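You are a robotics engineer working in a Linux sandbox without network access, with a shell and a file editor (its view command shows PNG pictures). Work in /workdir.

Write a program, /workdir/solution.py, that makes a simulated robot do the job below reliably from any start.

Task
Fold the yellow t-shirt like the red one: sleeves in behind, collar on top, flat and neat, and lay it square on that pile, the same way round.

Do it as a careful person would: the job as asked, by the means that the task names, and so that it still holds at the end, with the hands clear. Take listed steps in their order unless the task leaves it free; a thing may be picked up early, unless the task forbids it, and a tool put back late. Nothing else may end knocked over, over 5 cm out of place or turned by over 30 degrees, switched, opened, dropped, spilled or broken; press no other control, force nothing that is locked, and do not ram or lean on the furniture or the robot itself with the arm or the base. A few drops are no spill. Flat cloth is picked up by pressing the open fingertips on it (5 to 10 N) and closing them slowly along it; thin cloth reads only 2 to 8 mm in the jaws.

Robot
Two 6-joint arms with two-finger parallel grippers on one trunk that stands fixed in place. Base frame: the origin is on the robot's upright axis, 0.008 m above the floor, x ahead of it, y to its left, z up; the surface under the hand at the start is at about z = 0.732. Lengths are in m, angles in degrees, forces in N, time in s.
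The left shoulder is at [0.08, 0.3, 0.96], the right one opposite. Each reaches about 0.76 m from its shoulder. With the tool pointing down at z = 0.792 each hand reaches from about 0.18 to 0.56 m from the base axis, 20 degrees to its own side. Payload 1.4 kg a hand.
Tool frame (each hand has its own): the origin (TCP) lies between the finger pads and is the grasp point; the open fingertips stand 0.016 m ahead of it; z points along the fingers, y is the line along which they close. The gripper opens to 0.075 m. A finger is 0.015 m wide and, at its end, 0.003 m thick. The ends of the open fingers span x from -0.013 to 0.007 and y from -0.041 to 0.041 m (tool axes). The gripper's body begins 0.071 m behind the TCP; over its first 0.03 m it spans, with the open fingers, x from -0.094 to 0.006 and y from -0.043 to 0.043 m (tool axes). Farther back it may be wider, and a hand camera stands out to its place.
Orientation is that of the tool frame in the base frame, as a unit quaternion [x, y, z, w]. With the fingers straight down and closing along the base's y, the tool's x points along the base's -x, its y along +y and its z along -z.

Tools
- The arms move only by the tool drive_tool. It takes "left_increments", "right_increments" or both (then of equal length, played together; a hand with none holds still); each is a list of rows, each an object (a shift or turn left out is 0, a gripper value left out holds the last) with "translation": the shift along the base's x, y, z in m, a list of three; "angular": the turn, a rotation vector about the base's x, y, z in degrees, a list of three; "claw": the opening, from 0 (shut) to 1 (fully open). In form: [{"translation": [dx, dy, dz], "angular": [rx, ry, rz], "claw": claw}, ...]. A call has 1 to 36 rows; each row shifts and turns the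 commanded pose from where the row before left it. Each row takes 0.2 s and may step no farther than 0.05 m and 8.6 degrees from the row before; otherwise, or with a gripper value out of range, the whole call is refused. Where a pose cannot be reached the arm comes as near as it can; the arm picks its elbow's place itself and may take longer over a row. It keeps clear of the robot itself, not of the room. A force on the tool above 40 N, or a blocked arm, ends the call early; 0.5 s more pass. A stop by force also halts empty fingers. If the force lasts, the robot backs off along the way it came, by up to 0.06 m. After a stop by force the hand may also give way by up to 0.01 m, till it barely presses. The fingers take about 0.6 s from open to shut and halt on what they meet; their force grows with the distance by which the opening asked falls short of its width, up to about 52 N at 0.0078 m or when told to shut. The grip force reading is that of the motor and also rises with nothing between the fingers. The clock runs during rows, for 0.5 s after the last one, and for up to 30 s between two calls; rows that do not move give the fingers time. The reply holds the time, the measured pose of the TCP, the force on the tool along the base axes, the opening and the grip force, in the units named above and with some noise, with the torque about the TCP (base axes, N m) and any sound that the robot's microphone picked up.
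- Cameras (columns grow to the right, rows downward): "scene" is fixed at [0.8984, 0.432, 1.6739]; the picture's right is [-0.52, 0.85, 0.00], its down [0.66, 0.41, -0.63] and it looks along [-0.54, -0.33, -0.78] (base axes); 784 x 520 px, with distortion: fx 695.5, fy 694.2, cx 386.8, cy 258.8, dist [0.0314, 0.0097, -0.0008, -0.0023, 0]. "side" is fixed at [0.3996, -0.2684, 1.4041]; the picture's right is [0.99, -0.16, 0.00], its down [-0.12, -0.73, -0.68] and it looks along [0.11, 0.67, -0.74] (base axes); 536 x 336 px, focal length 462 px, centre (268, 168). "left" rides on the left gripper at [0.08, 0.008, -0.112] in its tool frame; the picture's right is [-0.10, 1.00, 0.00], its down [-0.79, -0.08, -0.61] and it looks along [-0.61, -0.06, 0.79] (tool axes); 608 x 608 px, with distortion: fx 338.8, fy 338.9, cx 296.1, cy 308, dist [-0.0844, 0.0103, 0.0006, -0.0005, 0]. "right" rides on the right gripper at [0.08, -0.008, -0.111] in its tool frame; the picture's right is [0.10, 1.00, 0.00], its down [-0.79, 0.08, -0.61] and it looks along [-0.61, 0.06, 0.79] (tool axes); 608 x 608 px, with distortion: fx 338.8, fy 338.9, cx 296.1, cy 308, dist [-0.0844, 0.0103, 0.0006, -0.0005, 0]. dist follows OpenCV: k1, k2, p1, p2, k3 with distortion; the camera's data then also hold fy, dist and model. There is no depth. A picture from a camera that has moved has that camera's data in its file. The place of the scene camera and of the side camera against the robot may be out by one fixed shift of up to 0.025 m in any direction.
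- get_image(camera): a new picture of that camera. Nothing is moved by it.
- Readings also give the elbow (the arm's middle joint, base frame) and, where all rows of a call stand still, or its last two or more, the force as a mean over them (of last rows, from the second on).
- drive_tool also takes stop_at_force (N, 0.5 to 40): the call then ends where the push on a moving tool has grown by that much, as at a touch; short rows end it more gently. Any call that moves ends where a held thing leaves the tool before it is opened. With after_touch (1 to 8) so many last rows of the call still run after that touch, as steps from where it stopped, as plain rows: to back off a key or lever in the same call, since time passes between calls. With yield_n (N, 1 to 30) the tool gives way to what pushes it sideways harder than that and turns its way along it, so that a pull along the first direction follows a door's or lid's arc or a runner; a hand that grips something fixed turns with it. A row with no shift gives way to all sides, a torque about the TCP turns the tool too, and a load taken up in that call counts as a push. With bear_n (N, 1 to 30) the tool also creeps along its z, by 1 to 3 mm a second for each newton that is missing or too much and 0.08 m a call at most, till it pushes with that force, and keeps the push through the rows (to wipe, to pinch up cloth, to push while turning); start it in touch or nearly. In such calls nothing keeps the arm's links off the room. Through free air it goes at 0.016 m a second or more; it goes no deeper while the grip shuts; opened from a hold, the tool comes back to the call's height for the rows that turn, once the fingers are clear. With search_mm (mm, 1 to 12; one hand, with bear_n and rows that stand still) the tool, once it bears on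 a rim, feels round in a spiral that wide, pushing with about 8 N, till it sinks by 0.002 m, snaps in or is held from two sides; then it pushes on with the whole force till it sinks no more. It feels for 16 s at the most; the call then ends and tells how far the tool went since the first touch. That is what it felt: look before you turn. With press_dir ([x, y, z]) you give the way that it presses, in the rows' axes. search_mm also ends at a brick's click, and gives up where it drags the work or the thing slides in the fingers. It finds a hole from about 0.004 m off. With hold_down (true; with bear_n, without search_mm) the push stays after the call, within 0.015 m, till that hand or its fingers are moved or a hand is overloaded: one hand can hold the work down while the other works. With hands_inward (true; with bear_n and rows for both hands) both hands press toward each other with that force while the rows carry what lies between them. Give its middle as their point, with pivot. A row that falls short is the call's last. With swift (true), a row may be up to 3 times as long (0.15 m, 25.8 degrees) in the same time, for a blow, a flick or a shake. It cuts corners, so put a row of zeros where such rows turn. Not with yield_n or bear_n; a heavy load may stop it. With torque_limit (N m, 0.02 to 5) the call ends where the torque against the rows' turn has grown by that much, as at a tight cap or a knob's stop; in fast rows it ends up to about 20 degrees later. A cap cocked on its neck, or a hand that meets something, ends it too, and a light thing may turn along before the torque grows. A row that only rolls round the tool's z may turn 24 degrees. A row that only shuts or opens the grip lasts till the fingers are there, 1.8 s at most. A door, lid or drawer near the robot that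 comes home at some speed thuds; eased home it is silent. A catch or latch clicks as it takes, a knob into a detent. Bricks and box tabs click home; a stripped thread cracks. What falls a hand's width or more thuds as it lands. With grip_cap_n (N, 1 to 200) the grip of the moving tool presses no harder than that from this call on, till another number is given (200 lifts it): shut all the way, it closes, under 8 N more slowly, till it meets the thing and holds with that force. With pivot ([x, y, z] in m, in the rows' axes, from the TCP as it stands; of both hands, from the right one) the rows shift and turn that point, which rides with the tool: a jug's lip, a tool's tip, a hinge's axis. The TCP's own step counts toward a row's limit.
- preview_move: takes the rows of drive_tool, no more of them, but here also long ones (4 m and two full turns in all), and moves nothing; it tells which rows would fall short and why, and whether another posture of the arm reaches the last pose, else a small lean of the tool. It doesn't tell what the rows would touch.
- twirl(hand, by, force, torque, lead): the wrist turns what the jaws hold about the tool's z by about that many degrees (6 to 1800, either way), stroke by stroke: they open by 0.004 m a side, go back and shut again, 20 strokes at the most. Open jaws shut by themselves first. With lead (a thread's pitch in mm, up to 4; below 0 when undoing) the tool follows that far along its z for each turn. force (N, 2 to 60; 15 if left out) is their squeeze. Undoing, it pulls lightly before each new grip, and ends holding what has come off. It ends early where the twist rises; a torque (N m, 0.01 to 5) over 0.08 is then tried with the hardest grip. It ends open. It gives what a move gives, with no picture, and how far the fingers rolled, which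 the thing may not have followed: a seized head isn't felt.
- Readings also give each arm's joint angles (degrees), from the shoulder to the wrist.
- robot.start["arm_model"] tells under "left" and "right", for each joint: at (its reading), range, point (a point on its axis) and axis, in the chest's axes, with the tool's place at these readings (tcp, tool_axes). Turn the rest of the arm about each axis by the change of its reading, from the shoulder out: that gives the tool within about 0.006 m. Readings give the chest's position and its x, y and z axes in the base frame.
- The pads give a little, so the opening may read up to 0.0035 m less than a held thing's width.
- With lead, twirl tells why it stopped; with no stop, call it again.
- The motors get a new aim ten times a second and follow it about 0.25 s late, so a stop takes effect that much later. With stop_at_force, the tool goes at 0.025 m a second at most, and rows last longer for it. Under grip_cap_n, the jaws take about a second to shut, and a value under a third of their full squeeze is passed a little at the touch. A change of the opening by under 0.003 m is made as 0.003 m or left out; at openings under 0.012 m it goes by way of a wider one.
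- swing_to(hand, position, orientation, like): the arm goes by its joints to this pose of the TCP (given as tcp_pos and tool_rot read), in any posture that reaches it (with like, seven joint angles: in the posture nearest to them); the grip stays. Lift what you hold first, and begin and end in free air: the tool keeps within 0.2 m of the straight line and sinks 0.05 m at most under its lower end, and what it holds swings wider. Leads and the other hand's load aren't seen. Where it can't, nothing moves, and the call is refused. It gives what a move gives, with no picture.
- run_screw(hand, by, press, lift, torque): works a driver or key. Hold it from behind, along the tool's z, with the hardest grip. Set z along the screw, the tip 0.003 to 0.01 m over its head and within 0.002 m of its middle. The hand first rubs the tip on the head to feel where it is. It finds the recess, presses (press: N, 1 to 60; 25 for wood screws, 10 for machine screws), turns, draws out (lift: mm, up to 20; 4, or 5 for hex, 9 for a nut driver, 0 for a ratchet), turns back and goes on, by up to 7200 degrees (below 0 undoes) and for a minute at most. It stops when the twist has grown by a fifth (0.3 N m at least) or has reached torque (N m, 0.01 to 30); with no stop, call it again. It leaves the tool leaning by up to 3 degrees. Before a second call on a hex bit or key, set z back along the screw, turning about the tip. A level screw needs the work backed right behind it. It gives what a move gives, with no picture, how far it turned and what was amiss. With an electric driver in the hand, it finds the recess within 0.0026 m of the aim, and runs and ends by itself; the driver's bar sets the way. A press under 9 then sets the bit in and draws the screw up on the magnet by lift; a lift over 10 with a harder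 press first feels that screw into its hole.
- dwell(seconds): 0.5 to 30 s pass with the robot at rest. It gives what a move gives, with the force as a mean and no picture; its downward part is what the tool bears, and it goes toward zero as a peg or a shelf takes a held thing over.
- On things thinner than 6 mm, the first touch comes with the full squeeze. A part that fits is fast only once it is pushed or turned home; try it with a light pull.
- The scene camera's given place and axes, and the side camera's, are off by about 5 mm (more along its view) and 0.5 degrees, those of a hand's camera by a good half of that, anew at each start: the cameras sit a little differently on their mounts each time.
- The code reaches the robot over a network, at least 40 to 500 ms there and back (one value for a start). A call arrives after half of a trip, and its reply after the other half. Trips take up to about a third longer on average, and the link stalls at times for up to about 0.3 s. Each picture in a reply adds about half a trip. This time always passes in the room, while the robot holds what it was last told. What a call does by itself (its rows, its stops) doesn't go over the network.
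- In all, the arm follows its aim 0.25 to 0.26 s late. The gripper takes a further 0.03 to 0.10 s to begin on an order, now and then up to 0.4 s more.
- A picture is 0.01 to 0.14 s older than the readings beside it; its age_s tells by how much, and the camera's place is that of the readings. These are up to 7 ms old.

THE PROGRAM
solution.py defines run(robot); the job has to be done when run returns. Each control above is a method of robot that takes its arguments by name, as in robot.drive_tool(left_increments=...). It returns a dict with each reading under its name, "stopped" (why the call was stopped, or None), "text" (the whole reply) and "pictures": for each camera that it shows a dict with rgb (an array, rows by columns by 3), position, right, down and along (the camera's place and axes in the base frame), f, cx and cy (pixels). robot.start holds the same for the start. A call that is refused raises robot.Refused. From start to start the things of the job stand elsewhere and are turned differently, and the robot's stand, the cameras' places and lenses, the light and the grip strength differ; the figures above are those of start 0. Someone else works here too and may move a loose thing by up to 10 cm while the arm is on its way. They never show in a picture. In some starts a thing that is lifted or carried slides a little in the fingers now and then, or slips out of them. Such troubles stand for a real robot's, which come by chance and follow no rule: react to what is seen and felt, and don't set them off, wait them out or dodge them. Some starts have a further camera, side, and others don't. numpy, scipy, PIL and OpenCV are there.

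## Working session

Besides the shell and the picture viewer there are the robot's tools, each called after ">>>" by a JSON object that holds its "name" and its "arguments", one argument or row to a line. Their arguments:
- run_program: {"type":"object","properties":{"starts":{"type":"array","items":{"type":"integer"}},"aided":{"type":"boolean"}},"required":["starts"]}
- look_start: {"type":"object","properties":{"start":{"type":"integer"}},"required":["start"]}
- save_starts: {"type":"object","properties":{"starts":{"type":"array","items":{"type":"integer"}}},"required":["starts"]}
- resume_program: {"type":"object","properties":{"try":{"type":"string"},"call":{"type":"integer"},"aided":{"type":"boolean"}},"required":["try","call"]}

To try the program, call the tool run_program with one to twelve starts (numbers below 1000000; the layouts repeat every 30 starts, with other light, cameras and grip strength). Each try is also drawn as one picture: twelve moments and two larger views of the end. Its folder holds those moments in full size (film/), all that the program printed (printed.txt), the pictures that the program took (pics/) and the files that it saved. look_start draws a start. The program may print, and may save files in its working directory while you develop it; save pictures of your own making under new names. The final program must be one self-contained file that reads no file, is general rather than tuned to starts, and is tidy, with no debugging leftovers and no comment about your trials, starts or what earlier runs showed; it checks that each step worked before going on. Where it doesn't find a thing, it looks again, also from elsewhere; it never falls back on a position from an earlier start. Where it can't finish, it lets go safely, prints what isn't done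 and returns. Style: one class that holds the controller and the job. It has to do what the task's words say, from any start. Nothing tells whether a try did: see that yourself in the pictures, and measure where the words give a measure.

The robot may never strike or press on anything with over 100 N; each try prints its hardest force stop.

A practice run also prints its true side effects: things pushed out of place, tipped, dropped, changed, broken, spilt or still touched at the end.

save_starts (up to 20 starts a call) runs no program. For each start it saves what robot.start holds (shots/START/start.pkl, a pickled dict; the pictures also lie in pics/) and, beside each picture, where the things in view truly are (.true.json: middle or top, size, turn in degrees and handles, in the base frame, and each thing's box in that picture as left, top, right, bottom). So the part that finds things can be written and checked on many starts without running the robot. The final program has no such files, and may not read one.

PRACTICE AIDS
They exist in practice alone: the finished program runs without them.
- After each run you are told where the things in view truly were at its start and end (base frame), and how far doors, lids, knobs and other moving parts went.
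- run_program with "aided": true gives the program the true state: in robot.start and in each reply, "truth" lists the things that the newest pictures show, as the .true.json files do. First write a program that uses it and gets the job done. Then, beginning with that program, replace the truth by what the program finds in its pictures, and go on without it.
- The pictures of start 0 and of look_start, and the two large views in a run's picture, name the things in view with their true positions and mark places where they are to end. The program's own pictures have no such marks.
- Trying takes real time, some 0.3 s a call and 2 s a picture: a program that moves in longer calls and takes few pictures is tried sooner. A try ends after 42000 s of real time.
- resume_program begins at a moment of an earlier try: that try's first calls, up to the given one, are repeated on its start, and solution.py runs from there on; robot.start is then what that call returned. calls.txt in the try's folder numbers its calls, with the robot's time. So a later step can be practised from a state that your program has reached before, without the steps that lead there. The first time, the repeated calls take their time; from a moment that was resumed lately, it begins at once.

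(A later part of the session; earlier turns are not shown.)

```bash
cd /workdir && cat > solution.py <<'E'
import numpy as np, time, os
from scipy.spatial.transform import Rotation as Rot
def run(robot):
    print(os.getcwd(), os.listdir('.'), [a for a in dir(robot) if not a.startswith('_')])
    print(robot.start.get('truth'))
    def show(r,tag):
        print(tag,r['t'],r['right_tcp_pos'],r['right_tool_rot'],r['right_force'],r['right_grip_width'],r['stopped'],list(r['pictures']),'%.1f'%(time.time()-t0))
    t0=time.time()
    for i in range(2):
        r=robot.drive_tool(right_increments=[{}]*2); show(r,'zero')
    print(r['text']); print([k for k in r])
    for i in range(2):
        r=robot.drive_tool(right_increments=[{'translation':[0.02,0,0]}]*5); show(r,'+x')
        r=robot.drive_tool(right_increments=[{'translation':[-0.02,0,0]}]*5); show(r,'-x')
    for i in range(4):
        r=robot.drive_tool(right_increments=[{'translation':[0,0.001,0]}]); show(r,'+y1mm')
    r=robot.preview_move(right_increments=[{'translation':[0.4,0,0]}]); print(r)
    r=robot.drive_tool(right_increments=[{'translation':[0,0.02,-0.028]}]*6); show(r,'down')
    r=robot.drive_tool(right_increments=[{'translation':[0,0,-0.005]}]*12,stop_at_force=8); show(r,'touch'); print(r['text'])
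    r=robot.drive_tool(right_increments=[{}]*5,bear_n=7); show(r,'bear'); print(r['text'])
    p=robot.get_image(camera='right'); print([k for k in p], p['text'],time.time()-t0)
    r=robot.drive_tool(right_increments=[{'claw':c} for c in np.linspace(0.9,0,10)],bear_n=7); show(r,'close'); print(r['text'])
    robot.get_image(camera='right');robot.get_image(camera='scene')
    r=robot.drive_tool(right_increments=[{'translation':[0,0,0.015]}]*8); show(r,'lift')
    robot.get_image(camera='right');p=robot.get_image(camera='scene');print(p.get('truth'))
    r=robot.drive_tool(right_increments=[{'claw':1}]); show(r,'open')
E
```

```text
(no output)
```

>>> {"name": "run_program", "arguments": {
  "starts": [9],
  "aided": true
}}

```text
start 9: the program ran to its end; ended at 32 s after 22 calls; force stops 0; side effects: none; picture: runs/003_start9/film.png
truly, at the start (base frame, m): yellow t-shirt middle [0.411, 0.087, 0.749], its own corners (two of the hem, then the upper outer ends) [[0.181, -0.022, 0.749], [0.239, 0.274, 0.749], [0.554, 0.293, 0.75], [0.466, -0.159, 0.75]], the middle of its top edge [0.588, 0.052, 0.749], 100% lying open; folded red t-shirt middle [0.404, -0.373, 0.777], turned -91.0 degrees; folded white t-shirt middle [0.41, -0.368, 0.757], turned -94.0 degrees
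truly, at the end (base frame, m): yellow t-shirt middle [0.395, 0.064, 0.751], its own corners (two of the hem, then the upper outer ends) [[0.211, -0.079, 0.749], [0.211, 0.22, 0.749], [0.525, 0.273, 0.749], [0.422, -0.153, 0.748]], the middle of its top edge [0.573, 0.037, 0.749], 94% lying open; folded white t-shirt middle [0.41, -0.368, 0.757], turned -94.0 degrees; folded red t-shirt middle [0.404, -0.373, 0.777], turned -91.0 degrees
_finger_force: 0.1
left_joint angles: [30.2, 14.1, 0.0, 93.3, 72.4, 89.4, 30.0]
left_elbow: [0.1329, 0.2579, 1.2162]
right_tcp_pos: [0.3155, -0.0052, 0.7652]
right_tool_rot: [0.0, 1.0, 0.01, 0.005]
right_force: [-0.5, -1.7, 7.5]
right_mean force: [-0.69, -1.93, 6.37]
right_wrist_torque: [0.13, 0.0, -0.03]
right_grip_width: 0.075
right_finger_force: 0.1
right_joint angles: [44.4, 44.8, 0.0, 93.0, 40.9, 89.6, 44.4]
right_elbow: [0.207, -0.1562, 1.1472]
right joints allow a turn about the tool's z of: [70.0, -50.0]
chest position: [-0.0001, -0.0, 0.9601]
chest axes: [[1.0, 0.0, 0.0001], [0.0, 1.0, 0.0], [-0.0001, 0.0, 1.0]]
['stopped', 'text', 'taken', 'truth', 'pictures'] taken 47.35095143318176
close 28.3 [0.3168, 0.001, 0.7652] [0.001, 1.0, 0.024, 0.006] [-0.4, -0.6, 8.3] 0.0063 None [] 186.7
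t: 28.3
left_tcp_pos: [0.3064, 0.1292, 0.9602]
left_tool_rot: [0.002, 1.0, -0.005, -0.001]
left_force: [-0.4, 0.0, 0.5]
left_mean force: [0.05, 0.07, 0.04]
left_wrist_torque: [0.04, -0.01, -0.01]
left_grip_width: 0.075
left_finger_force: 0.1
left_joint angles: [30.2, 14.1, 0.0, 93.3, 72.4, 89.4, 30.0]
left_elbow: [0.1329, 0.2579, 1.2162]
right_tcp_pos: [0.3168, 0.001, 0.7652]
right_tool_rot: [0.001, 1.0, 0.024, 0.006]
right_force: [-0.4, -0.6, 8.3]
right_mean force: [-0.55, -0.67, 8.53]
right_wrist_torque: [0.02, 0.04, -0.02]
right_grip_width: 0.0063
right_finger_force: 9.1
right_joint angles: [44.5, 44.9, 0.0, 92.9, 39.8, 88.5, 44.5]
right_elbow: [0.2071, -0.1551, 1.1468]
right joints allow a turn about the tool's z of: [70.0, -50.0]
chest position: [-0.0001, -0.0, 0.9601]
chest axes: [[1.0, 0.0, 0.0001], [0.0, 1.0, 0.0], [-0.0001, 0.0, 1.0]]
lift 30.4 [0.3108, -0.0082, 0.8081] [0.001, 1.0, 0.004, -0.005] [0.7, 0.2, -0.9] 0.006 None [] 215.3
[{'name': 'yellow t-shirt', 'centre': [0.395, 0.064, 0.757], 'corners': [[0.211, 0.22, 0.75], [0.228, -0.067, 0.749], [0.572, -0.016, 0.749], [0.516, 0.282, 0.75]], 'top_z': 0.813, 'own_corners': [[0.228, -0.067, 0.749], [0.211, 0.22, 0.75], [0.525, 0.273, 0.75], [0.422, -0.153, 0.749]], 'lies_open': 0.93, 'neck': [0.573, 0.037, 0.749]}, {'name': 'folded white t-shirt', 'centre': [0.41, -0.368, 0.757], 'size': [0.18, 0.199, 0.02], 'yaw': -94.0, 'tilt': 0, 'foot_top_z': [0.744, 0.769]}, {'name': 'folded red t-shirt', 'centre': [0.404, -0.373, 0.777], 'size': [0.18, 0.199, 0.02], 'yaw': -91.0, 'tilt': 0, 'foot_top_z': [0.767, 0.788]}]
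open 32.1 [0.312, -0.0078, 0.81] [0.002, 1.0, 0.003, -0.004] [-0.3, 0.0, 0.2] 0.075 None [] 230.1
```

```bash
cd /workdir; ls -R runs/003_start9; grep -v '^left\|^chest' runs/003_start9/printed.txt | head -60; cat runs/003_start9/calls.txt | cut -c1-200
```

```text
runs/003_start9:
calls.txt
film
film.png
pics
printed.txt
solution.py

runs/003_start9/film:
00_0s.png
01_5s.png
02_5s.png
03_10s.png
04_17s.png
05_17s.png
06_28s.png
07_28s.png
08_29s.png
09_31s.png
10_31s.png
11_32s.png

runs/003_start9/pics:
000_left.json
000_left.png
000_right.json
000_right.png
000_scene.json
000_scene.png
000_side.json
000_side.png
018_right.json
018_right.png
021_right.json
021_right.png
022_scene.json
022_scene.png
024_right.json
024_right.png
025_scene.json
025_scene.png
/workdir/runs/003_start9 ['.link', 'solution.py', 'printed.txt', 'pics'] ['Refused', 'start']
[{'name': 'yellow t-shirt', 'centre': [0.411, 0.087, 0.749], 'corners': [[0.181, -0.022, 0.749], [0.466, -0.159, 0.75], [0.554, 0.293, 0.75], [0.239, 0.274, 0.749]], 'top_z': 0.755, 'own_corners': [[0.181, -0.022, 0.749], [0.239, 0.274, 0.749], [0.554, 0.293, 0.75], [0.466, -0.159, 0.75]], 'lies_open': 1.0, 'neck': [0.588, 0.052, 0.749]}, {'name': 'folded red t-shirt', 'centre': [0.404, -0.373, 0.777], 'size': [0.18, 0.199, 0.02], 'yaw': -91.0, 'tilt': 0, 'foot_top_z': [0.767, 0.788]}, {'name': 'folded white t-shirt', 'centre': [0.41, -0.368, 0.757], 'size': [0.18, 0.199, 0.02], 'yaw': -94.0, 'tilt': 0, 'foot_top_z': [0.744, 0.769]}]
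zero 1.0 [0.3127, -0.1156, 0.9599] [0.0, 1.0, 0.004, 0.002] [0.9, -0.1, -0.1] 0.075 None [] 0.7
zero 2.1 [0.3127, -0.1156, 0.9599] [0.0, 1.0, 0.004, 0.002] [0.1, 0.4, -0.3] 0.075 None [] 1.3
t: 2.1
right_tcp_pos: [0.3127, -0.1156, 0.9599]
right_tool_rot: [0.0, 1.0, 0.004, 0.002]
right_force: [0.1, 0.4, -0.3]
right_mean force: [0.09, -0.08, 0.13]
right_wrist_torque: [0.01, 0.01, 0.0]
right_grip_width: 0.075
right_finger_force: 0.0
right_joint angles: [31.7, 16.7, 0.0, 89.9, 73.0, 89.7, 31.7]
right_elbow: [0.141, -0.25, 1.2129]
right joints allow a turn about the tool's z of: [80.0, -160.0]
['stopped', 'text', 't', 'left_tcp_pos', 'left_tool_rot', 'left_force', 'left_mean force', 'left_wrist_torque', 'left_grip_width', 'left_finger_force', 'left_joint angles', 'left_elbow', 'right_tcp_pos', 'right_tool_rot', 'right_force', 'right_mean force', 'right_wrist_torque', 'right_grip_width', 'right_finger_force', 'right_joint angles', 'right_elbow', "right joints allow a turn about the tool's z of", 'chest position', 'chest axes', 'truth', 'pictures']
+x 3.7 [0.411, -0.1143, 0.9618] [0.0, 1.0, 0.006, 0.005] [-5.6, -2.9, -2.0] 0.075 None [] 2.4
-x 5.4 [0.3136, -0.1164, 0.9582] [0.0, 1.0, 0.002, -0.003] [1.8, 1.9, 1.7] 0.075 None [] 3.4
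+x 7.0 [0.4113, -0.1149, 0.9626] [0.001, 1.0, 0.006, 0.005] [-4.9, -2.3, -2.4] 0.075 None [] 4.9
-x 8.7 [0.314, -0.1165, 0.9584] [0.0, 1.0, 0.002, -0.003] [3.3, 1.4, 1.2] 0.075 None [] 6.0
+y1mm 9.6 [0.3135, -0.1163, 0.9581] [0.0, 1.0, 0.001, -0.003] [1.5, -0.5, 1.0] 0.075 None [] 6.5
+y1mm 10.4 [0.3128, -0.1153, 0.9581] [0.0, 1.0, 0.001, -0.003] [1.1, 0.5, -0.4] 0.075 None [] 7.0
+y1mm 11.3 [0.3128, -0.1153, 0.9581] [0.0, 1.0, 0.001, -0.003] [0.4, 0.2, 0.8] 0.075 None [] 7.8
+y1mm 12.1 [0.312, -0.1139, 0.958] [-0.001, 1.0, 0.001, -0.004] [0.0, 0.1, -1.0] 0.075 None [] 8.3
{'stopped': None, 'text': 'right hand would fall short: row 1 (row 1: joint 4 at its end (1 is at the shoulder); short by 0.282 m and 0.0 degrees; no clear posture reaches the last pose from here)', 'right hand would fall short': 'row 1 (row 1: joint 4 at its end (1 is at the shoulder); short by 0.282 m and 0.0 degrees; no clear posture reaches the last pose from here)', 'truth': [{'name': 'yellow t-shirt', 'centre': [0.411, 0.087, 0.749], 'corners': [[0.181, -0.022, 0.749], [0.466, -0.159, 0.75], [0.554, 0.293, 0.75], [0.239, 0.274, 0.749]], 'top_z': 0.755, 'own_corners': [[0.181, -0.022, 0.749], [0.239, 0.274, 0.749], [0.554, 0.293, 0.75], [0.466, -0.159, 0.75]], 'lies_open': 1.0, 'neck': [0.588, 0.052, 0.749]}, {'name': 'folded red t-shirt', 'centre': [0.404, -0.373, 0.777], 'size': [0.18, 0.199, 0.02], 'yaw': -91.0, 'tilt': 0, 'foot_top_z': [0.767, 0.788]}, {'name': 'folded white t-shirt', 'centre': [0.41, -0.368, 0.757], 'size': [0.18, 0.199, 0.02], 'yaw': -94.0, 'tilt': 0, 'foot_top_z': [0.744, 0.769]}], 'pictures': {}}
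down 14.1 [0.312, -0.0095, 0.8173] [0.0, 1.0, 0.004, 0.001] [-0.5, -2.4, 0.4] 0.075 None [] 9.7
touch 17.2 [0.3155, -0.0052, 0.7659] [0.0, 1.0, 0.01, 0.005] [-0.2, -1.8, 4.0] 0.075 None [] 20.1
t: 17.2
right_tcp_pos: [0.3155, -0.0052, 0.7659]
right_tool_rot: [0.0, 1.0, 0.01, 0.005]
right_force: [-0.2, -1.8, 4.0]
right_wrist_torque: [0.07, 0.01, 0.05]
right_grip_width: 0.075
right_finger_force: 0.1
right_joint angles: [44.4, 44.7, 0.0, 93.0, 41.0, 89.6, 44.4]
right_elbow: [0.2071, -0.156, 1.1481]
right joints allow a turn about the tool's z of: [70.0, -40.0]
bear 18.8 [0.3155, -0.0052, 0.7652] [0.0, 1.0, 0.01, 0.005] [-0.5, -1.7, 7.5] 0.075 None [] 44.5
t: 18.8
right_tcp_pos: [0.3155, -0.0052, 0.7652]
right_tool_rot: [0.0, 1.0, 0.01, 0.005]
right_force: [-0.5, -1.7, 7.5]
right_mean force: [-0.69, -1.93, 6.37]
right_wrist_torque: [0.13, 0.0, -0.03]
right_grip_width: 0.075
right_finger_force: 0.1
right_joint angles: [44.4, 44.8, 0.0, 93.0, 40.9, 89.6, 44.4]
right_elbow: [0.207, -0.1562, 1.1472]
right joints allow a turn about the tool's z of: [70.0, -50.0]
['stopped', 'text', 'taken', 'truth', 'pictures'] taken 47.35095143318176
close 28.3 [0.3168, 0.001, 0.7652] [0.001, 1.0, 0.024, 0.006] [-0.4, -0.6, 8.3] 0.0063 None [] 186.7
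t: 28.3
right_tcp_pos: [0.3168, 0.001, 0.7652]
right_tool_rot: [0.001, 1.0, 0.024, 0.006]
right_force: [-0.4, -0.6, 8.3]
right_mean force: [-0.55, -0.67, 8.53]
right_wrist_torque: [0.02, 0.04, -0.02]
right_grip_width: 0.0063
right_finger_force: 9.1
right_joint angles: [44.5, 44.9, 0.0, 92.9, 39.8, 88.5, 44.5]
1 1.0 s drive_tool
2 2.1 s drive_tool
3 3.7 s drive_tool
4 5.4 s drive_tool
5 7.0 s drive_tool
6 8.7 s drive_tool
7 9.6 s drive_tool
8 10.4 s drive_tool
9 11.3 s drive_tool
10 12.1 s drive_tool
11 12.2 s preview_move
12 14.1 s drive_tool
13 17.2 s drive_tool
14 18.8 s drive_tool
15 19.0 s get_image
16 28.3 s drive_tool
17 28.5 s get_image
18 28.7 s get_image
19 30.4 s drive_tool
20 30.6 s get_image
21 30.8 s get_image
22 32.1 s drive_tool
```

View /workdir/runs/003_start9/film.png

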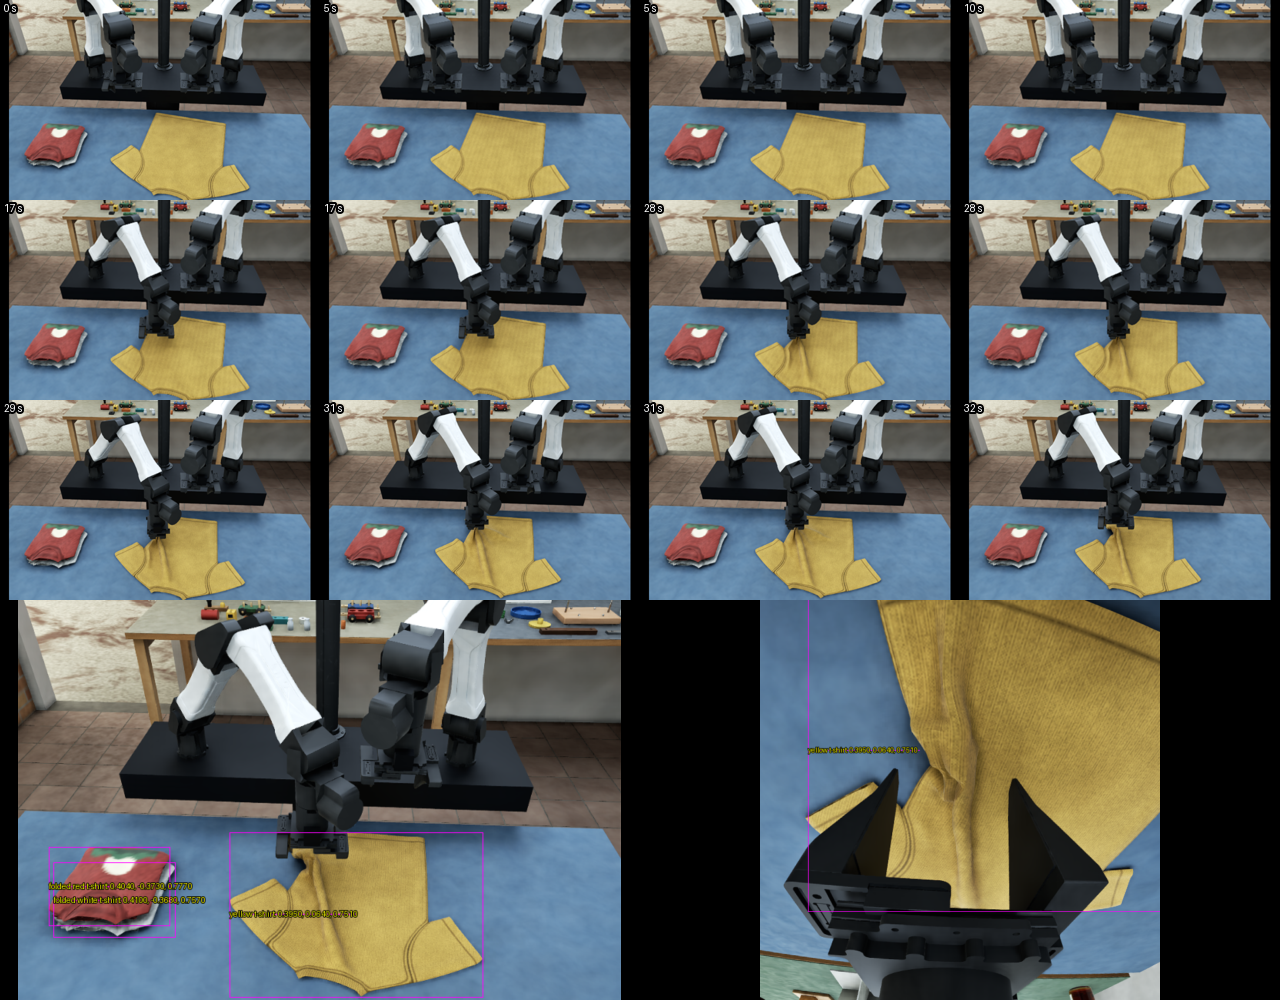

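```bash
cd /workdir && cat > mont.py <<'E'
import sys,cv2,numpy as np,glob,os
# usage: mont.py out cols height files...
out,cols,h=sys.argv[1],int(sys.argv[2]),int(sys.argv[3])
ims=[]
for f in sys.argv[4:]:
    m=cv2.imread(f); m=cv2.resize(m,(int(m.shape[1]*h/m.shape[0]),h),interpolation=cv2.INTER_AREA if h<m.shape[0] else cv2.INTER_CUBIC)
    t=os.path.basename(f)[:-4]
    if len(set(os.path.dirname(g) for g in sys.argv[4:]))>1: t=f.split('/')[1]+' '+t
    cv2.putText(m,t,(4,16),0,0.5,(0,0,0),3);cv2.putText(m,t,(4,16),0,0.5,(255,255,255),1); ims.append(m)
rows=[np.hstack(ims[i:i+cols]) for i in range(0,len(ims),cols)]
W=max(r.shape[1] for r in rows)
cv2.imwrite(out,np.vstack([np.pad(r,((0,0),(0,W-r.shape[1]),(0,0))) for r in rows]))
E
R=runs/003_start9; python3 mont.py pics/m.png 3 500 $R/pics/018_right.png $R/pics/021_right.png $R/pics/024_right.png $R/pics/022_scene.png $R/pics/025_scene.png
```

```text
(no output)
```

View /workdir/pics/m.png

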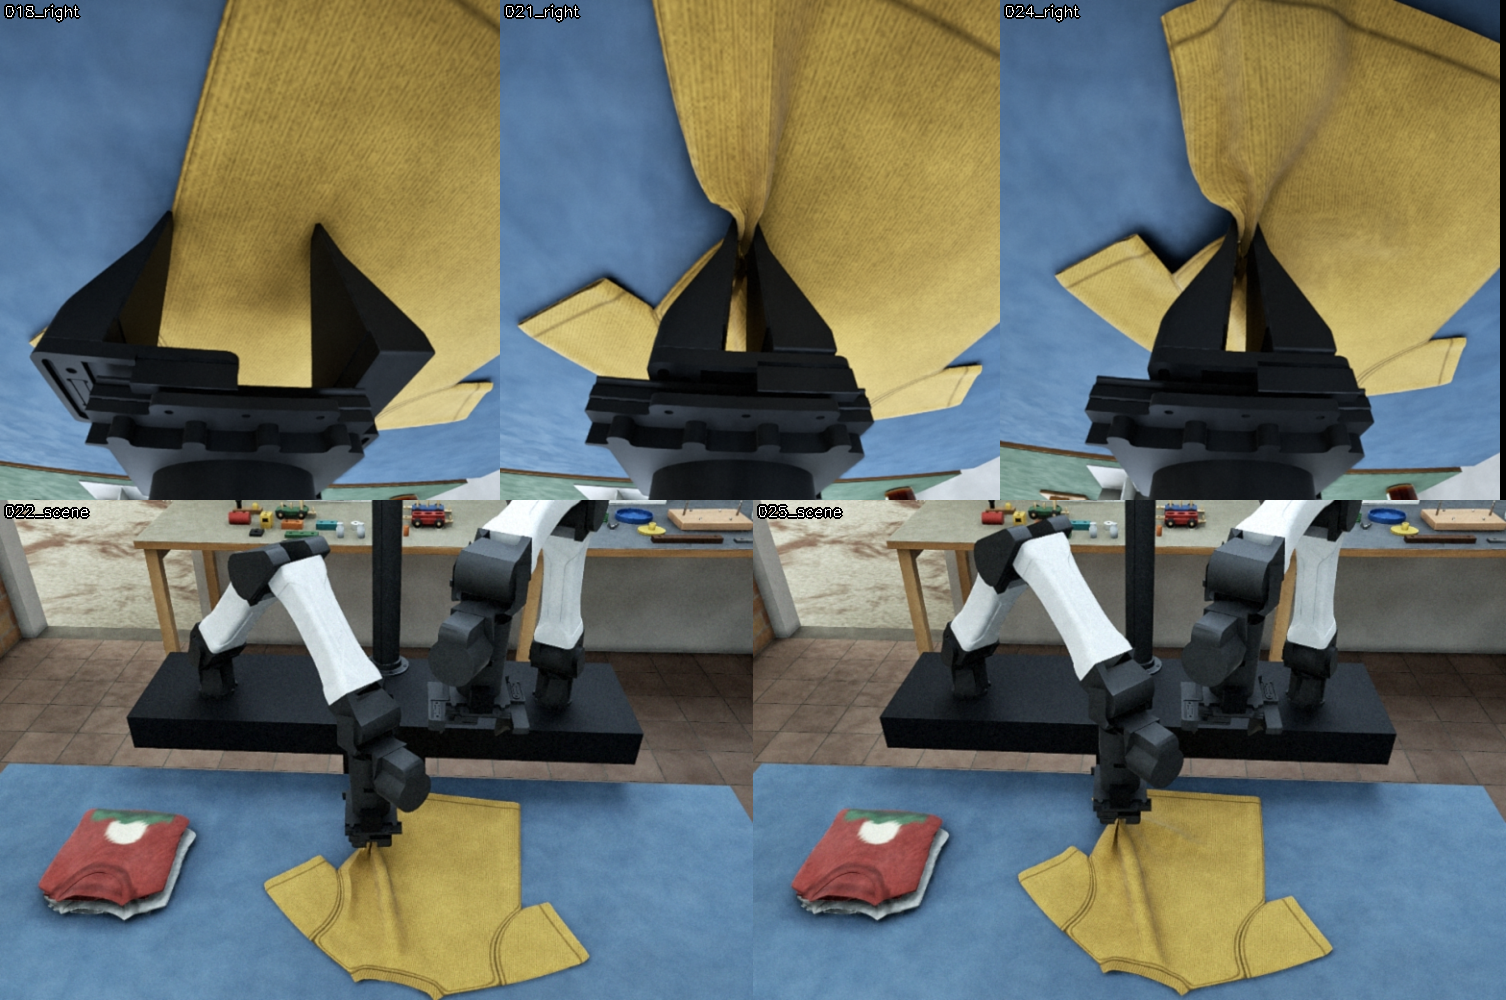

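```bash
cd /workdir && which gcc g++ cc clang; python3 -c "import numba" ; cat > lib.py <<'E'
import numpy as np, time, os, cv2
from scipy.spatial.transform import Rotation as Rot, Slerp
UP=np.array([0,0,1.])
class Arm:
    def __init__(s,m,chest):
        k=[i for i,a in enumerate(m['axis']) if np.linalg.norm(a)>0.5]
        s.k=k; s.at=np.radians(m['at'])[k]; s.rng=np.radians(m['range'])[k]
        s.pt=np.array(m['point'])[k]+chest; s.ax=np.array(m['axis'])[k]; s.ax/=np.linalg.norm(s.ax,axis=1)[:,None]
        s.tcp=np.array(m['tcp'])+chest; s.R=Rot.from_matrix(np.array(m['tool_axes']).T).as_matrix()
def ori(yaw,pitch=0,roll=0):
    """yaw: heading of hand; pitch: fingers lean toward the heading; roll: fingers lean to the heading's left"""
    return Rot.from_euler('ZXY',[yaw,roll,-pitch],degrees=True)*Rot.from_quat([0,1,0,0])
def vec(a): return np.array([np.cos(np.radians(a)),np.sin(np.radians(a)),0])
def tcp(tip,R,w=0,side=0):
    """TCP so that the point between the tips (side=0) or the tip on side +-1 is at tip"""
    return np.asarray(tip)-R.apply([-0.003,side*w/2,0.016])
def P(tip,R,w,side=0): return (tcp(tip,R,w,side),R,w)
class C:
    def __init__(s,robot):
        s.r=robot; s.last=robot.start; s.t0=time.time(); s.cmd={}
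        for h in('left','right'): s.sync(h); s.cmd[h]=s.cmd[h][:2]+(s.last[h+'_grip_width'],)
        s.truth={}; s.upd(robot.start)
        s.n=int(os.path.basename(os.getcwd()).split('_')[0])
    def upd(s,r):
        for t in r.get('truth') or []: s.truth[t['name']]=t
    def meas(s,h): return np.array(s.last[h+'_tcp_pos']),Rot.from_quat(s.last[h+'_tool_rot'])
    def tip(s,h,side=0):
        p,R=s.meas(h); return p+R.apply([-0.003,side*s.last[h+'_grip_width']/2,0.016])
    def sync(s,h): s.cmd[h]=s.meas(h)+(s.cmd[h][2] if h in s.cmd else 0,)
    def pic(s,*cams):
        for c in cams:
            r=s.r.get_image(camera=c); s.upd(r)
        y=s.truth['yellow t-shirt']; print('   pic',r.get('taken'),y['own_corners'],y['neck'],y['top_z'],y['lies_open'])
        return r['pictures'][c]
    def go(s,tag,step=0.04,turn=8,kw={},**paths):
        """each path: list of (p,R,w[,minrows])"""
        rows={h:[] for h in paths}; n=len(next(iter(paths.values())))
        for i in range(n):
            k=1
            for h,pa in paths.items():
                p0,R0,w0=s.cmd[h]; p,R,w=pa[i][:3]
                k=max(k,int(np.ceil(np.linalg.norm(p-p0)/step-1e-6)),int(np.ceil(np.degrees((R*R0.inv()).magnitude())/turn)),pa[i][3] if len(pa[i])>3 else 1)
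            for h,pa in paths.items():
                p0,R0,w0=s.cmd[h]; p,R,w=pa[i][:3]
                for j in range(k):
                    row={'translation':((p-p0)/k).tolist(),'angular':((R*R0.inv()).as_rotvec(degrees=True)/k).tolist()}
                    if w!=w0: row['claw']=float(np.clip((w0+(w-w0)*(j+1)/k)/0.075,0,1))
                    rows[h].append(row)
                s.cmd[h]=(np.array(p),R,w)
        N=len(rows[h])
        for a in range(0,N,36):
            r=s.r.drive_tool(**{h+'_increments':v[a:a+36] for h,v in rows.items()},**kw); s.last=r; s.upd(r)
            s.show(tag+'(%d)'%N,paths)
            if r['stopped']: break
        return r
    def show(s,tag,hs):
        r=s.last
        ex={k:v for k,v in r.items() if not k.startswith(('left_','right_','chest')) and k not in('text','t','truth','pictures') and 'allow' not in k and v}
        print('%s t=%.1f real=%.0f'%(tag,r['t'],time.time()-s.t0),ex or '')
        for h in hs:
            p,R=s.meas(h)
            print('   ',h[0],'tip',s.tip(h).round(4),'err',((p-s.cmd[h][0])*1000).round(1),(R*s.cmd[h][1].inv()).as_rotvec(degrees=True).round(1),'F',r[h+'_force'],'w',r[h+'_grip_width'],r[h+'_finger_force'],'q',np.round(r[h+'_joint angles']).astype(int))
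    def shirt(s):
        y=s.truth['yellow t-shirt']; c=np.array(y['own_corners']); o=(c[0]+c[1])/2; a=np.array(y['neck'])-o
        ang=np.degrees(np.arctan2(a[1],a[0]))
        return (lambda u,v,z=0:o+u*vec(ang)+v*vec(ang+90)+z*UP),ang
E
cat > exp.py <<'E'
def run(robot):
    c=C(robot); S,ang=c.shirt(); e=c.n%4; print('exp',e)
    c.go('park',left=[(np.array([0.3,0.4,0.95]),ori(0),0.075)])
    R=ori(ang)
    def arc(u,v0,v1,R0,R1,w,h,n=10,zend=0.012):
        sl=Slerp([0,1],Rot.concatenate([R0,R1]))
        return [P(S(u,v0+(v1-v0)*(1-np.cos(np.pi*t))/2,h*np.sin(np.pi*t)+zend*t),sl(t),w) for t in np.linspace(0,1,n+1)[1:]]
    if e in (0,1,3):
        u,vin,w={0:(0.17,-0.128,0.04),1:(0.17,-0.115,0.027),3:(0.275,-0.185,0.045)}[e]
        if e==3: R=ori(ang,20)
        c.go('over',right=[P(S(u,vin,0.05),R,w,1),P(S(u,vin,0.012),R,w,1)])
        c.go('press',right=[P(S(u,vin,-0.008),R,w,1)+(3,)])
        c.pic('right')
        c.go('close',right=[P(S(u,vin,-0.008),R,0,1)+(6,)])
        c.pic('right','scene')
        A=arc(u,vin,-0.17-vin+0.005,R,R,0,(-0.085-vin)*0.9)
    else:
        u=0.17; w=0.03; R=ori(ang,0,45)
        c.go('over',right=[P(S(u,-0.17,0.05),R,w,-1),P(S(u,-0.17,0.012),R,w,-1)])
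        c.go('press',right=[P(S(u,-0.17,-0.006),R,w,-1)+(3,)])
        c.go('slide',right=[P(S(u,-0.125,-0.006),R,w,-1)+(6,)])
        c.pic('right')
        c.go('close',right=[P(S(u,-0.125,-0.002),R,0,-1)+(3,)])
        c.pic('right','scene')
        A=arc(u,-0.125,-0.04,R,ori(ang,0,-30),0,0.04)
    c.go('arc1',right=A[:5]); c.pic('right','scene')
    c.go('arc2',right=A[5:]); c.pic('right','scene')
    p,R,_=c.cmd['right']
    c.go('open',right=[(p+0.012*vec(ang+90),R,0.035,2),(p+0.03*vec(ang+90)+0.02*UP,R,0.035,2),(p+0.03*vec(ang+90)+0.12*UP,R,0.035)])
    c.pic('right','scene')
E
cat lib.py exp.py > solution.py
```

```text
which: no gcc in (/usr/local/sbin:/usr/local/bin:/usr/sbin:/usr/bin:/sbin:/bin)
which: no g++ in (/usr/local/sbin:/usr/local/bin:/usr/sbin:/usr/bin:/sbin:/bin)
which: no cc in (/usr/local/sbin:/usr/local/bin:/usr/sbin:/usr/bin:/sbin:/bin)
which: no clang in (/usr/local/sbin:/usr/local/bin:/usr/sbin:/usr/bin:/sbin:/bin)
Traceback (most recent call last):
  File "<string>", line 1, in <module>
    import numba
ModuleNotFoundError: No module named 'numba'
```

>>> {"name": "run_program", "arguments": {
  "starts": [14,14,14,14],
  "aided": true
}}

```text
start 14: the program ran to its end; ended at 14 s after 16 calls; force stops 0; side effects: tod tee is still touched; picture: runs/004_start14/film.png
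truly, at the start (base frame, m): yellow t-shirt middle [0.476, 0.041, 0.737], its own corners (two of the hem, then the upper outer ends) [[0.286, -0.129, 0.736], [0.257, 0.171, 0.737], [0.554, 0.28, 0.738], [0.599, -0.178, 0.738]], the middle of its top edge [0.655, 0.058, 0.736], 100% lying open; folded red t-shirt middle [0.457, -0.337, 0.765], turned -71.0 degrees; folded white t-shirt middle [0.46, -0.327, 0.745], turned -73.0 degrees
truly, at the end (base frame, m): yellow t-shirt middle [0.47, 0.047, 0.74], its own corners (two of the hem, then the upper outer ends) [[0.342, -0.11, 0.736], [0.258, 0.156, 0.737], [0.549, 0.27, 0.737], [0.514, -0.132, 0.736]], the middle of its top edge [0.652, 0.049, 0.736], 87% lying open; folded white t-shirt middle [0.46, -0.327, 0.745], turned -73.0 degrees; folded red t-shirt middle [0.457, -0.337, 0.765], turned -71.0 degrees
exp 0
park(7) t=2.0 real=1 
    l tip [0.3011 0.4009 0.9322] err [-1.8  0.9 -1.8] [0.  0.5 0.2] F [-0.1, -0.8, -0.4] w 0.0749 0.1 q [-20   7   0 105  69  90 -19]
over(6) t=3.9 real=3 
    r tip [ 0.4572 -0.106   0.756 ] err [2.1 3.9 7.5] [ 0.5 -0.8 -0.4] F [-0.2, 1.0, 2.1] w 0.0403 0.0 q [24 57  0 68 54 90 19]
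press(3) t=5.2 real=9 
    r tip [ 0.4568 -0.1065  0.7362] err [1.8 3.4 7.7] [ 0.5 -0.4 -0.2] F [-0.4, -0.9, 3.8] w 0.0403 0.1 q [24 59  0 68 52 90 19]
   pic  [[0.287, -0.129, 0.736], [0.257, 0.171, 0.737], [0.554, 0.28, 0.738], [0.599, -0.178, 0.738]] [0.655, 0.058, 0.736] 0.743 1.0
close(6) t=7.3 real=38 
    r tip [ 0.4558 -0.0925  0.737 ] err [ 2.7 -2.5  8.5] [ 0.5 -0.3 -0. ] F [-3.4, -3.2, 2.6] w 0.0038 17.7 q [26 60  0 66 53 90 20]
   pic  [[0.299, -0.143, 0.739], [0.259, 0.156, 0.737], [0.548, 0.27, 0.737], [0.591, -0.184, 0.738]] [0.653, 0.051, 0.736] 0.751 1.0
arc1(5) t=9.5 real=62 
    r tip [ 0.451  -0.0451  0.787 ] err [ 2.2 -0.5  5.8] [ 0.7 -0.5  0.1] F [-4.1, -2.8, -0.6] w 0.0038 17.9 q [31 61  0 52 66 90 25]
   pic  [[0.326, -0.131, 0.738], [0.258, 0.156, 0.737], [0.549, 0.27, 0.737], [0.536, -0.154, 0.736]] [0.652, 0.049, 0.736] 0.797 0.92
arc2(5) t=11.7 real=84 
    r tip [ 0.4462 -0.0008  0.7551] err [ 1.9 -1.4  6.6] [ 0.5 -0.1 -0. ] F [-2.1, -1.1, 0.8] w 0.0038 17.7 q [35 72  0 38 69 90 30]
   pic  [[0.339, -0.112, 0.737], [0.258, 0.156, 0.737], [0.549, 0.27, 0.737], [0.514, -0.132, 0.736]] [0.652, 0.049, 0.736] 0.767 0.87
open(7) t=13.7 real=108 {'right hand out of reach, approached as far as the arm can': "row 4 (row 4: the arm can't take that pose from this posture; short by 0.011 m and 0.0 degrees)"}
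    r tip [0.4437 0.022  0.7658] err [   2.1   -8.5 -102.7] [ 0.5 -0.7 -0. ] F [-1.3, -1.2, 0.6] w 0.035 0.0 q [38 80  0 20 79 90 32]
   pic  [[0.342, -0.11, 0.736], [0.258, 0.156, 0.737], [0.549, 0.27, 0.737], [0.514, -0.132, 0.736]] [0.652, 0.049, 0.736] 0.766 0.87
```

```bash
cd /workdir; R=runs/004_start14; python3 mont.py pics/m.png 4 380 $(ls $R/pics/*.png | grep -v 000_ | tail -8)
```

```text
(no output)
```

View /workdir/pics/m.png

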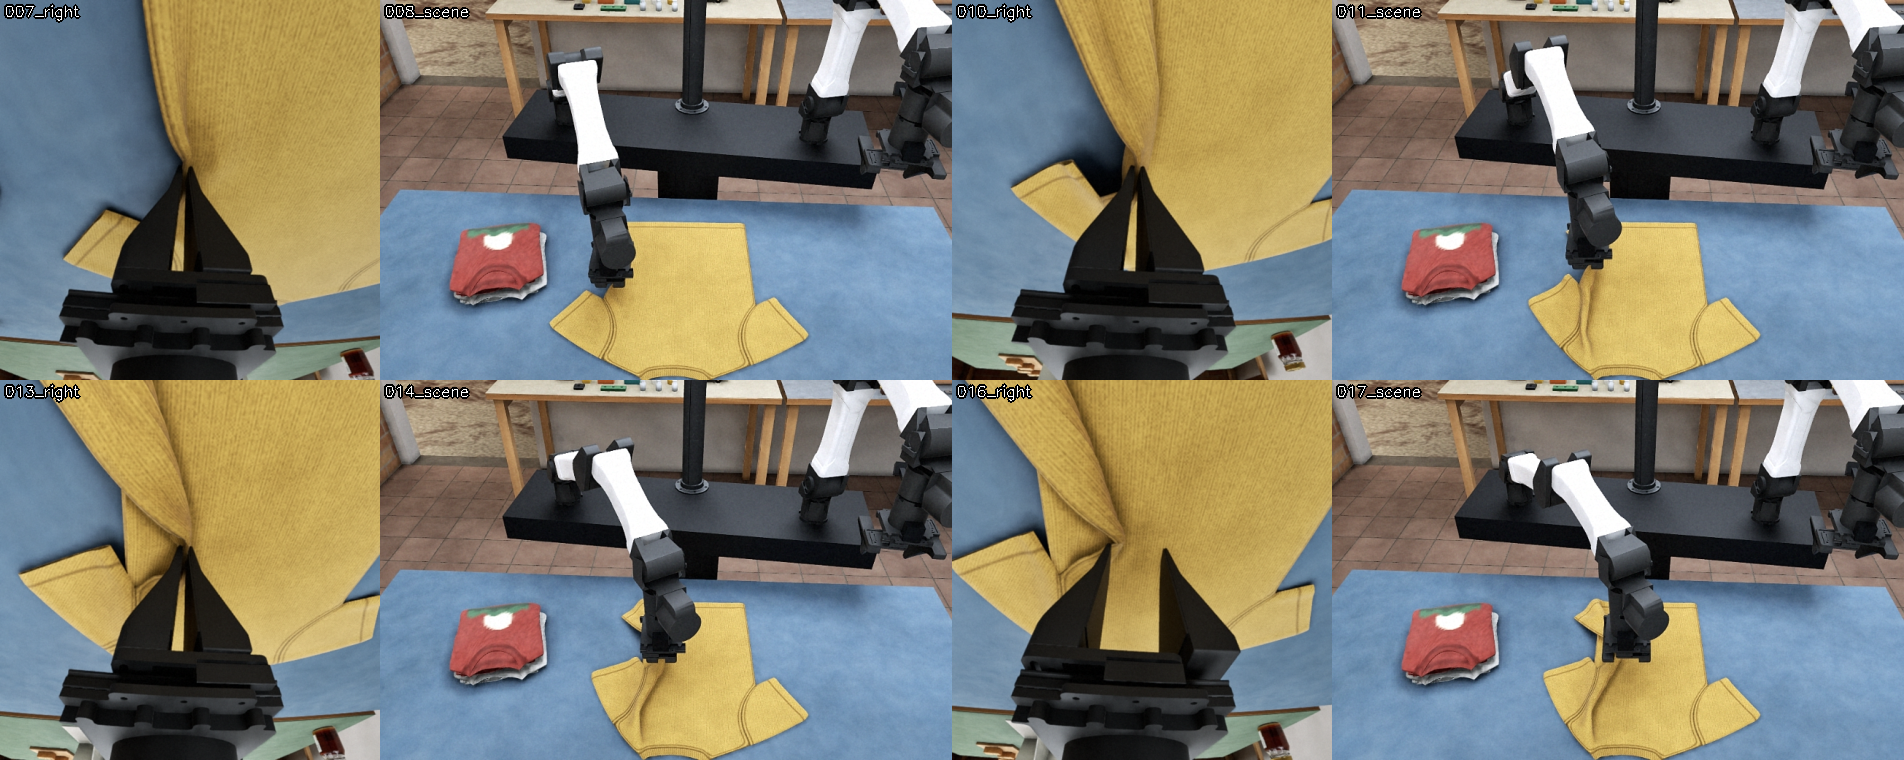

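>>> {"name": "run_program", "arguments": {
  "starts": [44,74,104],
  "aided": true
}}

```text
start 44: the program ran to its end; ended at 16 s after 16 calls; force stops 0; side effects: none; picture: runs/005_start44/film.png
truly, at the start (base frame, m): yellow t-shirt middle [0.476, 0.041, 0.749], its own corners (two of the hem, then the upper outer ends) [[0.286, -0.129, 0.749], [0.257, 0.171, 0.75], [0.554, 0.28, 0.75], [0.599, -0.178, 0.75]], the middle of its top edge [0.655, 0.058, 0.749], 100% lying open; folded red t-shirt middle [0.457, -0.337, 0.778], turned -71.0 degrees; folded white t-shirt middle [0.46, -0.327, 0.757], turned -73.0 degrees
truly, at the end (base frame, m): yellow t-shirt middle [0.469, 0.046, 0.751], its own corners (two of the hem, then the upper outer ends) [[0.32, -0.121, 0.749], [0.258, 0.166, 0.749], [0.554, 0.275, 0.749], [0.534, -0.159, 0.748]], the middle of its top edge [0.65, 0.051, 0.749], 93% lying open; folded white t-shirt middle [0.46, -0.327, 0.757], turned -73.0 degrees; folded red t-shirt middle [0.457, -0.337, 0.778], turned -71.0 degrees
exp 1
park(5) t=1.7 real=1 
    l tip [0.3038 0.3979 0.9357] err [ 0.8 -2.1  1.7] [0.1 0.1 0.1] F [-2.2, -0.1, -0.2] w 0.075 0.0 q [-19   7   0 104  69  90 -19]
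over(6) t=3.7 real=3 
    r tip [ 0.4551 -0.0863  0.7679] err [1.8 4.2 6.4] [ 0.6 -0.7 -0.2] F [1.4, 1.1, 0.3] w 0.0276 0.0 q [26 58  0 64 58 90 21]
press(3) t=5.1 real=14 
    r tip [ 0.4564 -0.0863  0.7501] err [3.1 4.1 8.6] [ 0.7 -0.7 -0.2] F [1.9, 1.6, 3.6] w 0.0276 0.0 q [26 60  0 64 55 90 21]
   pic  [[0.287, -0.129, 0.749], [0.257, 0.171, 0.75], [0.554, 0.28, 0.75], [0.599, -0.178, 0.75]] [0.655, 0.058, 0.749] 0.755 1.0
close(6) t=7.5 real=61 
    r tip [ 0.4539 -0.0799  0.7502] err [ 2.  -2.8  8.7] [ 0.1 -0.3 -0. ] F [-4.4, -3.7, 1.9] w 0.0022 27.5 q [27 60  0 63 56 90 22]
   pic  [[0.295, -0.133, 0.749], [0.259, 0.166, 0.749], [0.554, 0.275, 0.749], [0.587, -0.182, 0.75]] [0.652, 0.052, 0.749] 0.761 1.0
arc1(5) t=10.2 real=110 
    r tip [ 0.4502 -0.0454  0.7857] err [ 1.4 -0.6  3.2] [ 0.1 -0.3  0.1] F [-5.3, -4.1, 1.3] w 0.0022 26.9 q [31 62  0 52 66 90 25]
   pic  [[0.313, -0.126, 0.749], [0.258, 0.166, 0.749], [0.554, 0.275, 0.749], [0.555, -0.171, 0.75]] [0.65, 0.051, 0.749] 0.791 0.97
arc2(5) t=12.8 real=148 
    r tip [ 0.4457 -0.0139  0.7668] err [ 0.2 -1.5  5.3] [-0.1  0.1  0.1] F [-6.8, -4.6, 1.8] w 0.0022 27.2 q [34 69  0 42 69 90 29]
   pic  [[0.324, -0.115, 0.752], [0.258, 0.166, 0.749], [0.554, 0.275, 0.749], [0.532, -0.158, 0.75]] [0.65, 0.051, 0.749] 0.776 0.92
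open(7) t=15.5 real=173 {'right hand out of reach, approached as far as the arm can': "row 5 (row 5: the arm can't take that pose from this posture; short by 0.033 m and 0.0 degrees)"}
    r tip [0.4444 0.0139 0.7845] err [  1.7  -3.5 -97. ] [ 0.1 -0.3  0.1] F [-0.6, -1.7, -0.3] w 0.035 0.0 q [37 79  0 17 83 90 31]
   pic  [[0.32, -0.121, 0.749], [0.258, 0.166, 0.749], [0.554, 0.275, 0.749], [0.534, -0.159, 0.748]] [0.65, 0.051, 0.749] 0.777 0.93

start 74: the program ran to its end; ended at 14 s after 16 calls; force stops 0; side effects: none; picture: runs/005_start74/film.png
truly, at the start (base frame, m): yellow t-shirt middle [0.476, 0.041, 0.742], its own corners (two of the hem, then the upper outer ends) [[0.286, -0.129, 0.741], [0.257, 0.171, 0.742], [0.554, 0.28, 0.742], [0.599, -0.178, 0.742]], the middle of its top edge [0.655, 0.058, 0.741], 100% lying open; folded red t-shirt middle [0.457, -0.337, 0.77], turned -71.0 degrees; folded white t-shirt middle [0.46, -0.327, 0.749], turned -73.0 degrees
truly, at the end (base frame, m): yellow t-shirt middle [0.468, 0.046, 0.743], its own corners (two of the hem, then the upper outer ends) [[0.282, -0.047, 0.758], [0.258, 0.166, 0.741], [0.555, 0.275, 0.741], [0.533, -0.157, 0.741]], the middle of its top edge [0.649, 0.05, 0.741], 92% lying open; folded white t-shirt middle [0.46, -0.327, 0.749], turned -73.0 degrees; folded red t-shirt middle [0.457, -0.337, 0.77], turned -71.0 degrees
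exp 1
park(7) t=2.0 real=1 
    l tip [0.3025 0.3998 0.9366] err [-0.5 -0.3  2.6] [0.2 0.1 0.2] F [-0.3, -0.5, 0.6] w 0.075 0.2 q [-19   7   0 104  70  90 -19]
over(8) t=4.2 real=3 
    r tip [ 0.4552 -0.0866  0.7613] err [1.9 4.  7.8] [ 0.2 -0.8 -0.4] F [-1.0, 1.1, 2.0] w 0.0273 0.1 q [27 58  0 64 57 90 21]
press(3) t=5.5 real=12 
    r tip [ 0.4564 -0.0866  0.7423] err [3.  4.  8.7] [ 0.2 -1.  -0.4] F [1.9, 0.1, 4.9] w 0.0273 0.1 q [26 60  0 65 54 90 21]
   pic  [[0.286, -0.129, 0.741], [0.257, 0.171, 0.742], [0.554, 0.28, 0.742], [0.599, -0.178, 0.742]] [0.655, 0.058, 0.741] 0.748 1.0
close(6) t=7.5 real=57 
    r tip [ 0.4548 -0.0792  0.7425] err [ 2.8 -2.1  9. ] [ 0.1 -0.7 -0.2] F [-3.0, -2.0, 3.0] w 0.0015 41.8 q [27 61  0 64 55 90 22]
   pic  [[0.296, -0.133, 0.741], [0.259, 0.166, 0.741], [0.552, 0.276, 0.742], [0.589, -0.181, 0.742]] [0.653, 0.054, 0.741] 0.753 1.0
arc1(5) t=9.4 real=88 
    r tip [ 0.4514 -0.0446  0.7808] err [2.5 0.2 6.3] [ 0.3 -0.8 -0.2] F [-3.7, -1.8, -0.4] w 0.0015 41.5 q [31 62  0 53 65 90 26]
   pic  [[0.286, -0.064, 0.756], [0.258, 0.166, 0.741], [0.555, 0.275, 0.742], [0.558, -0.173, 0.742]] [0.65, 0.05, 0.741] 0.787 0.96
arc2(5) t=11.4 real=117 
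    r tip [ 0.4458 -0.0149  0.7597] err [ 0.3 -2.5  6.2] [ 0.  -0.1 -0.1] F [-3.7, -3.4, 0.9] w 0.0015 40.8 q [34 69  0 44 67 90 29]
   pic  [[0.283, -0.046, 0.757], [0.258, 0.166, 0.741], [0.555, 0.275, 0.742], [0.533, -0.157, 0.742]] [0.649, 0.05, 0.742] 0.766 0.92
open(7) t=13.4 real=140 {'right hand out of reach, approached as far as the arm can': 'row 5 (row 5: joint 4 at its end (1 is at the shoulder); short by 0.023 m and 0.0 degrees)'}
    r tip [0.4422 0.0142 0.7859] err [ -0.4  -3.1 -87.6] [-0.2 -0.1 -0. ] F [-1.3, -1.3, -0.4] w 0.0355 0.1 q [37 79  0 18 83 90 32]
   pic  [[0.282, -0.047, 0.758], [0.258, 0.166, 0.741], [0.555, 0.275, 0.741], [0.533, -0.157, 0.741]] [0.649, 0.05, 0.741] 0.766 0.92

start 104: the program ran to its end; ended at 14 s after 16 calls; force stops 0; side effects: none; picture: runs/005_start104/film.png
truly, at the start (base frame, m): yellow t-shirt middle [0.476, 0.041, 0.747], its own corners (two of the hem, then the upper outer ends) [[0.286, -0.129, 0.747], [0.257, 0.171, 0.748], [0.554, 0.28, 0.748], [0.599, -0.178, 0.748]], the middle of its top edge [0.655, 0.058, 0.747], 100% lying open; folded red t-shirt middle [0.457, -0.337, 0.776], turned -71.0 degrees; folded white t-shirt middle [0.46, -0.327, 0.755], turned -73.0 degrees
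truly, at the end (base frame, m): yellow t-shirt middle [0.468, 0.046, 0.749], its own corners (two of the hem, then the upper outer ends) [[0.319, -0.122, 0.747], [0.258, 0.166, 0.747], [0.555, 0.275, 0.747], [0.533, -0.161, 0.746]], the middle of its top edge [0.649, 0.05, 0.747], 94% lying open; folded white t-shirt middle [0.46, -0.327, 0.755], turned -73.0 degrees; folded red t-shirt middle [0.457, -0.337, 0.776], turned -71.0 degrees
exp 1
park(5) t=1.6 real=1 
    l tip [0.3027 0.4016 0.9338] err [-0.2  1.6 -0.2] [0.  0.2 0.2] F [0.6, -0.4, -0.6] w 0.075 0.2 q [-20   7   0 104  69  90 -20]
over(7) t=3.6 real=2 
    r tip [ 0.4553 -0.0855  0.7674] err [2.  5.  7.8] [ 0.6 -0.9 -0.2] F [-2.9, -2.0, 1.2] w 0.0274 0.1 q [26 58  0 64 57 90 21]
press(3) t=4.9 real=11 
    r tip [ 0.456  -0.0857  0.7487] err [2.7 4.8 9.1] [ 0.6 -0.9 -0.2] F [-4.2, -1.0, 1.0] w 0.0274 0.2 q [26 60  0 65 55 90 21]
   pic  [[0.287, -0.129, 0.747], [0.257, 0.171, 0.748], [0.554, 0.28, 0.748], [0.599, -0.178, 0.748]] [0.655, 0.058, 0.747] 0.753 1.0
close(6) t=6.9 real=52 
    r tip [ 0.4547 -0.0795  0.7485] err [ 2.7 -2.5  9. ] [ 0.5 -0.7 -0. ] F [-2.9, -2.6, 1.9] w 0.0018 42.0 q [27 60  0 63 56 90 22]
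   pic  [[0.295, -0.133, 0.748], [0.258, 0.166, 0.747], [0.555, 0.275, 0.748], [0.586, -0.184, 0.748]] [0.651, 0.051, 0.747] 0.759 1.0
arc1(5) t=9.0 real=88 
    r tip [ 0.4497 -0.0446  0.7862] err [0.9 0.1 5.7] [ 0.5 -0.6  0.1] F [-4.0, -2.8, 0.7] w 0.0018 41.8 q [31 61  0 53 65 90 26]
   pic  [[0.315, -0.125, 0.747], [0.258, 0.166, 0.747], [0.555, 0.275, 0.747], [0.552, -0.172, 0.748]] [0.649, 0.05, 0.747] 0.794 0.97
arc2(5) t=11.0 real=121 
    r tip [ 0.4449 -0.0143  0.7655] err [-0.6 -1.9  6. ] [ 0.1  0.  -0. ] F [-4.5, -3.9, -0.3] w 0.0018 41.5 q [34 68  0 44 68 90 29]
   pic  [[0.324, -0.115, 0.75], [0.258, 0.166, 0.747], [0.555, 0.275, 0.747], [0.53, -0.159, 0.748]] [0.649, 0.05, 0.747] 0.776 0.92
open(7) t=13.2 real=152 {'right hand out of reach, approached as far as the arm can': 'row 5 (row 5: joint 4 at its end (1 is at the shoulder); short by 0.021 m and 0.0 degrees)'}
    r tip [0.4424 0.0156 0.7923] err [ -0.3  -1.9 -87.2] [ 0.3 -0.4  0.3] F [-0.5, -0.3, 0.4] w 0.0354 0.1 q [37 78  0 18 84 90 31]
   pic  [[0.319, -0.122, 0.747], [0.258, 0.166, 0.747], [0.555, 0.275, 0.747], [0.533, -0.161, 0.746]] [0.649, 0.05, 0.747] 0.779 0.94
```

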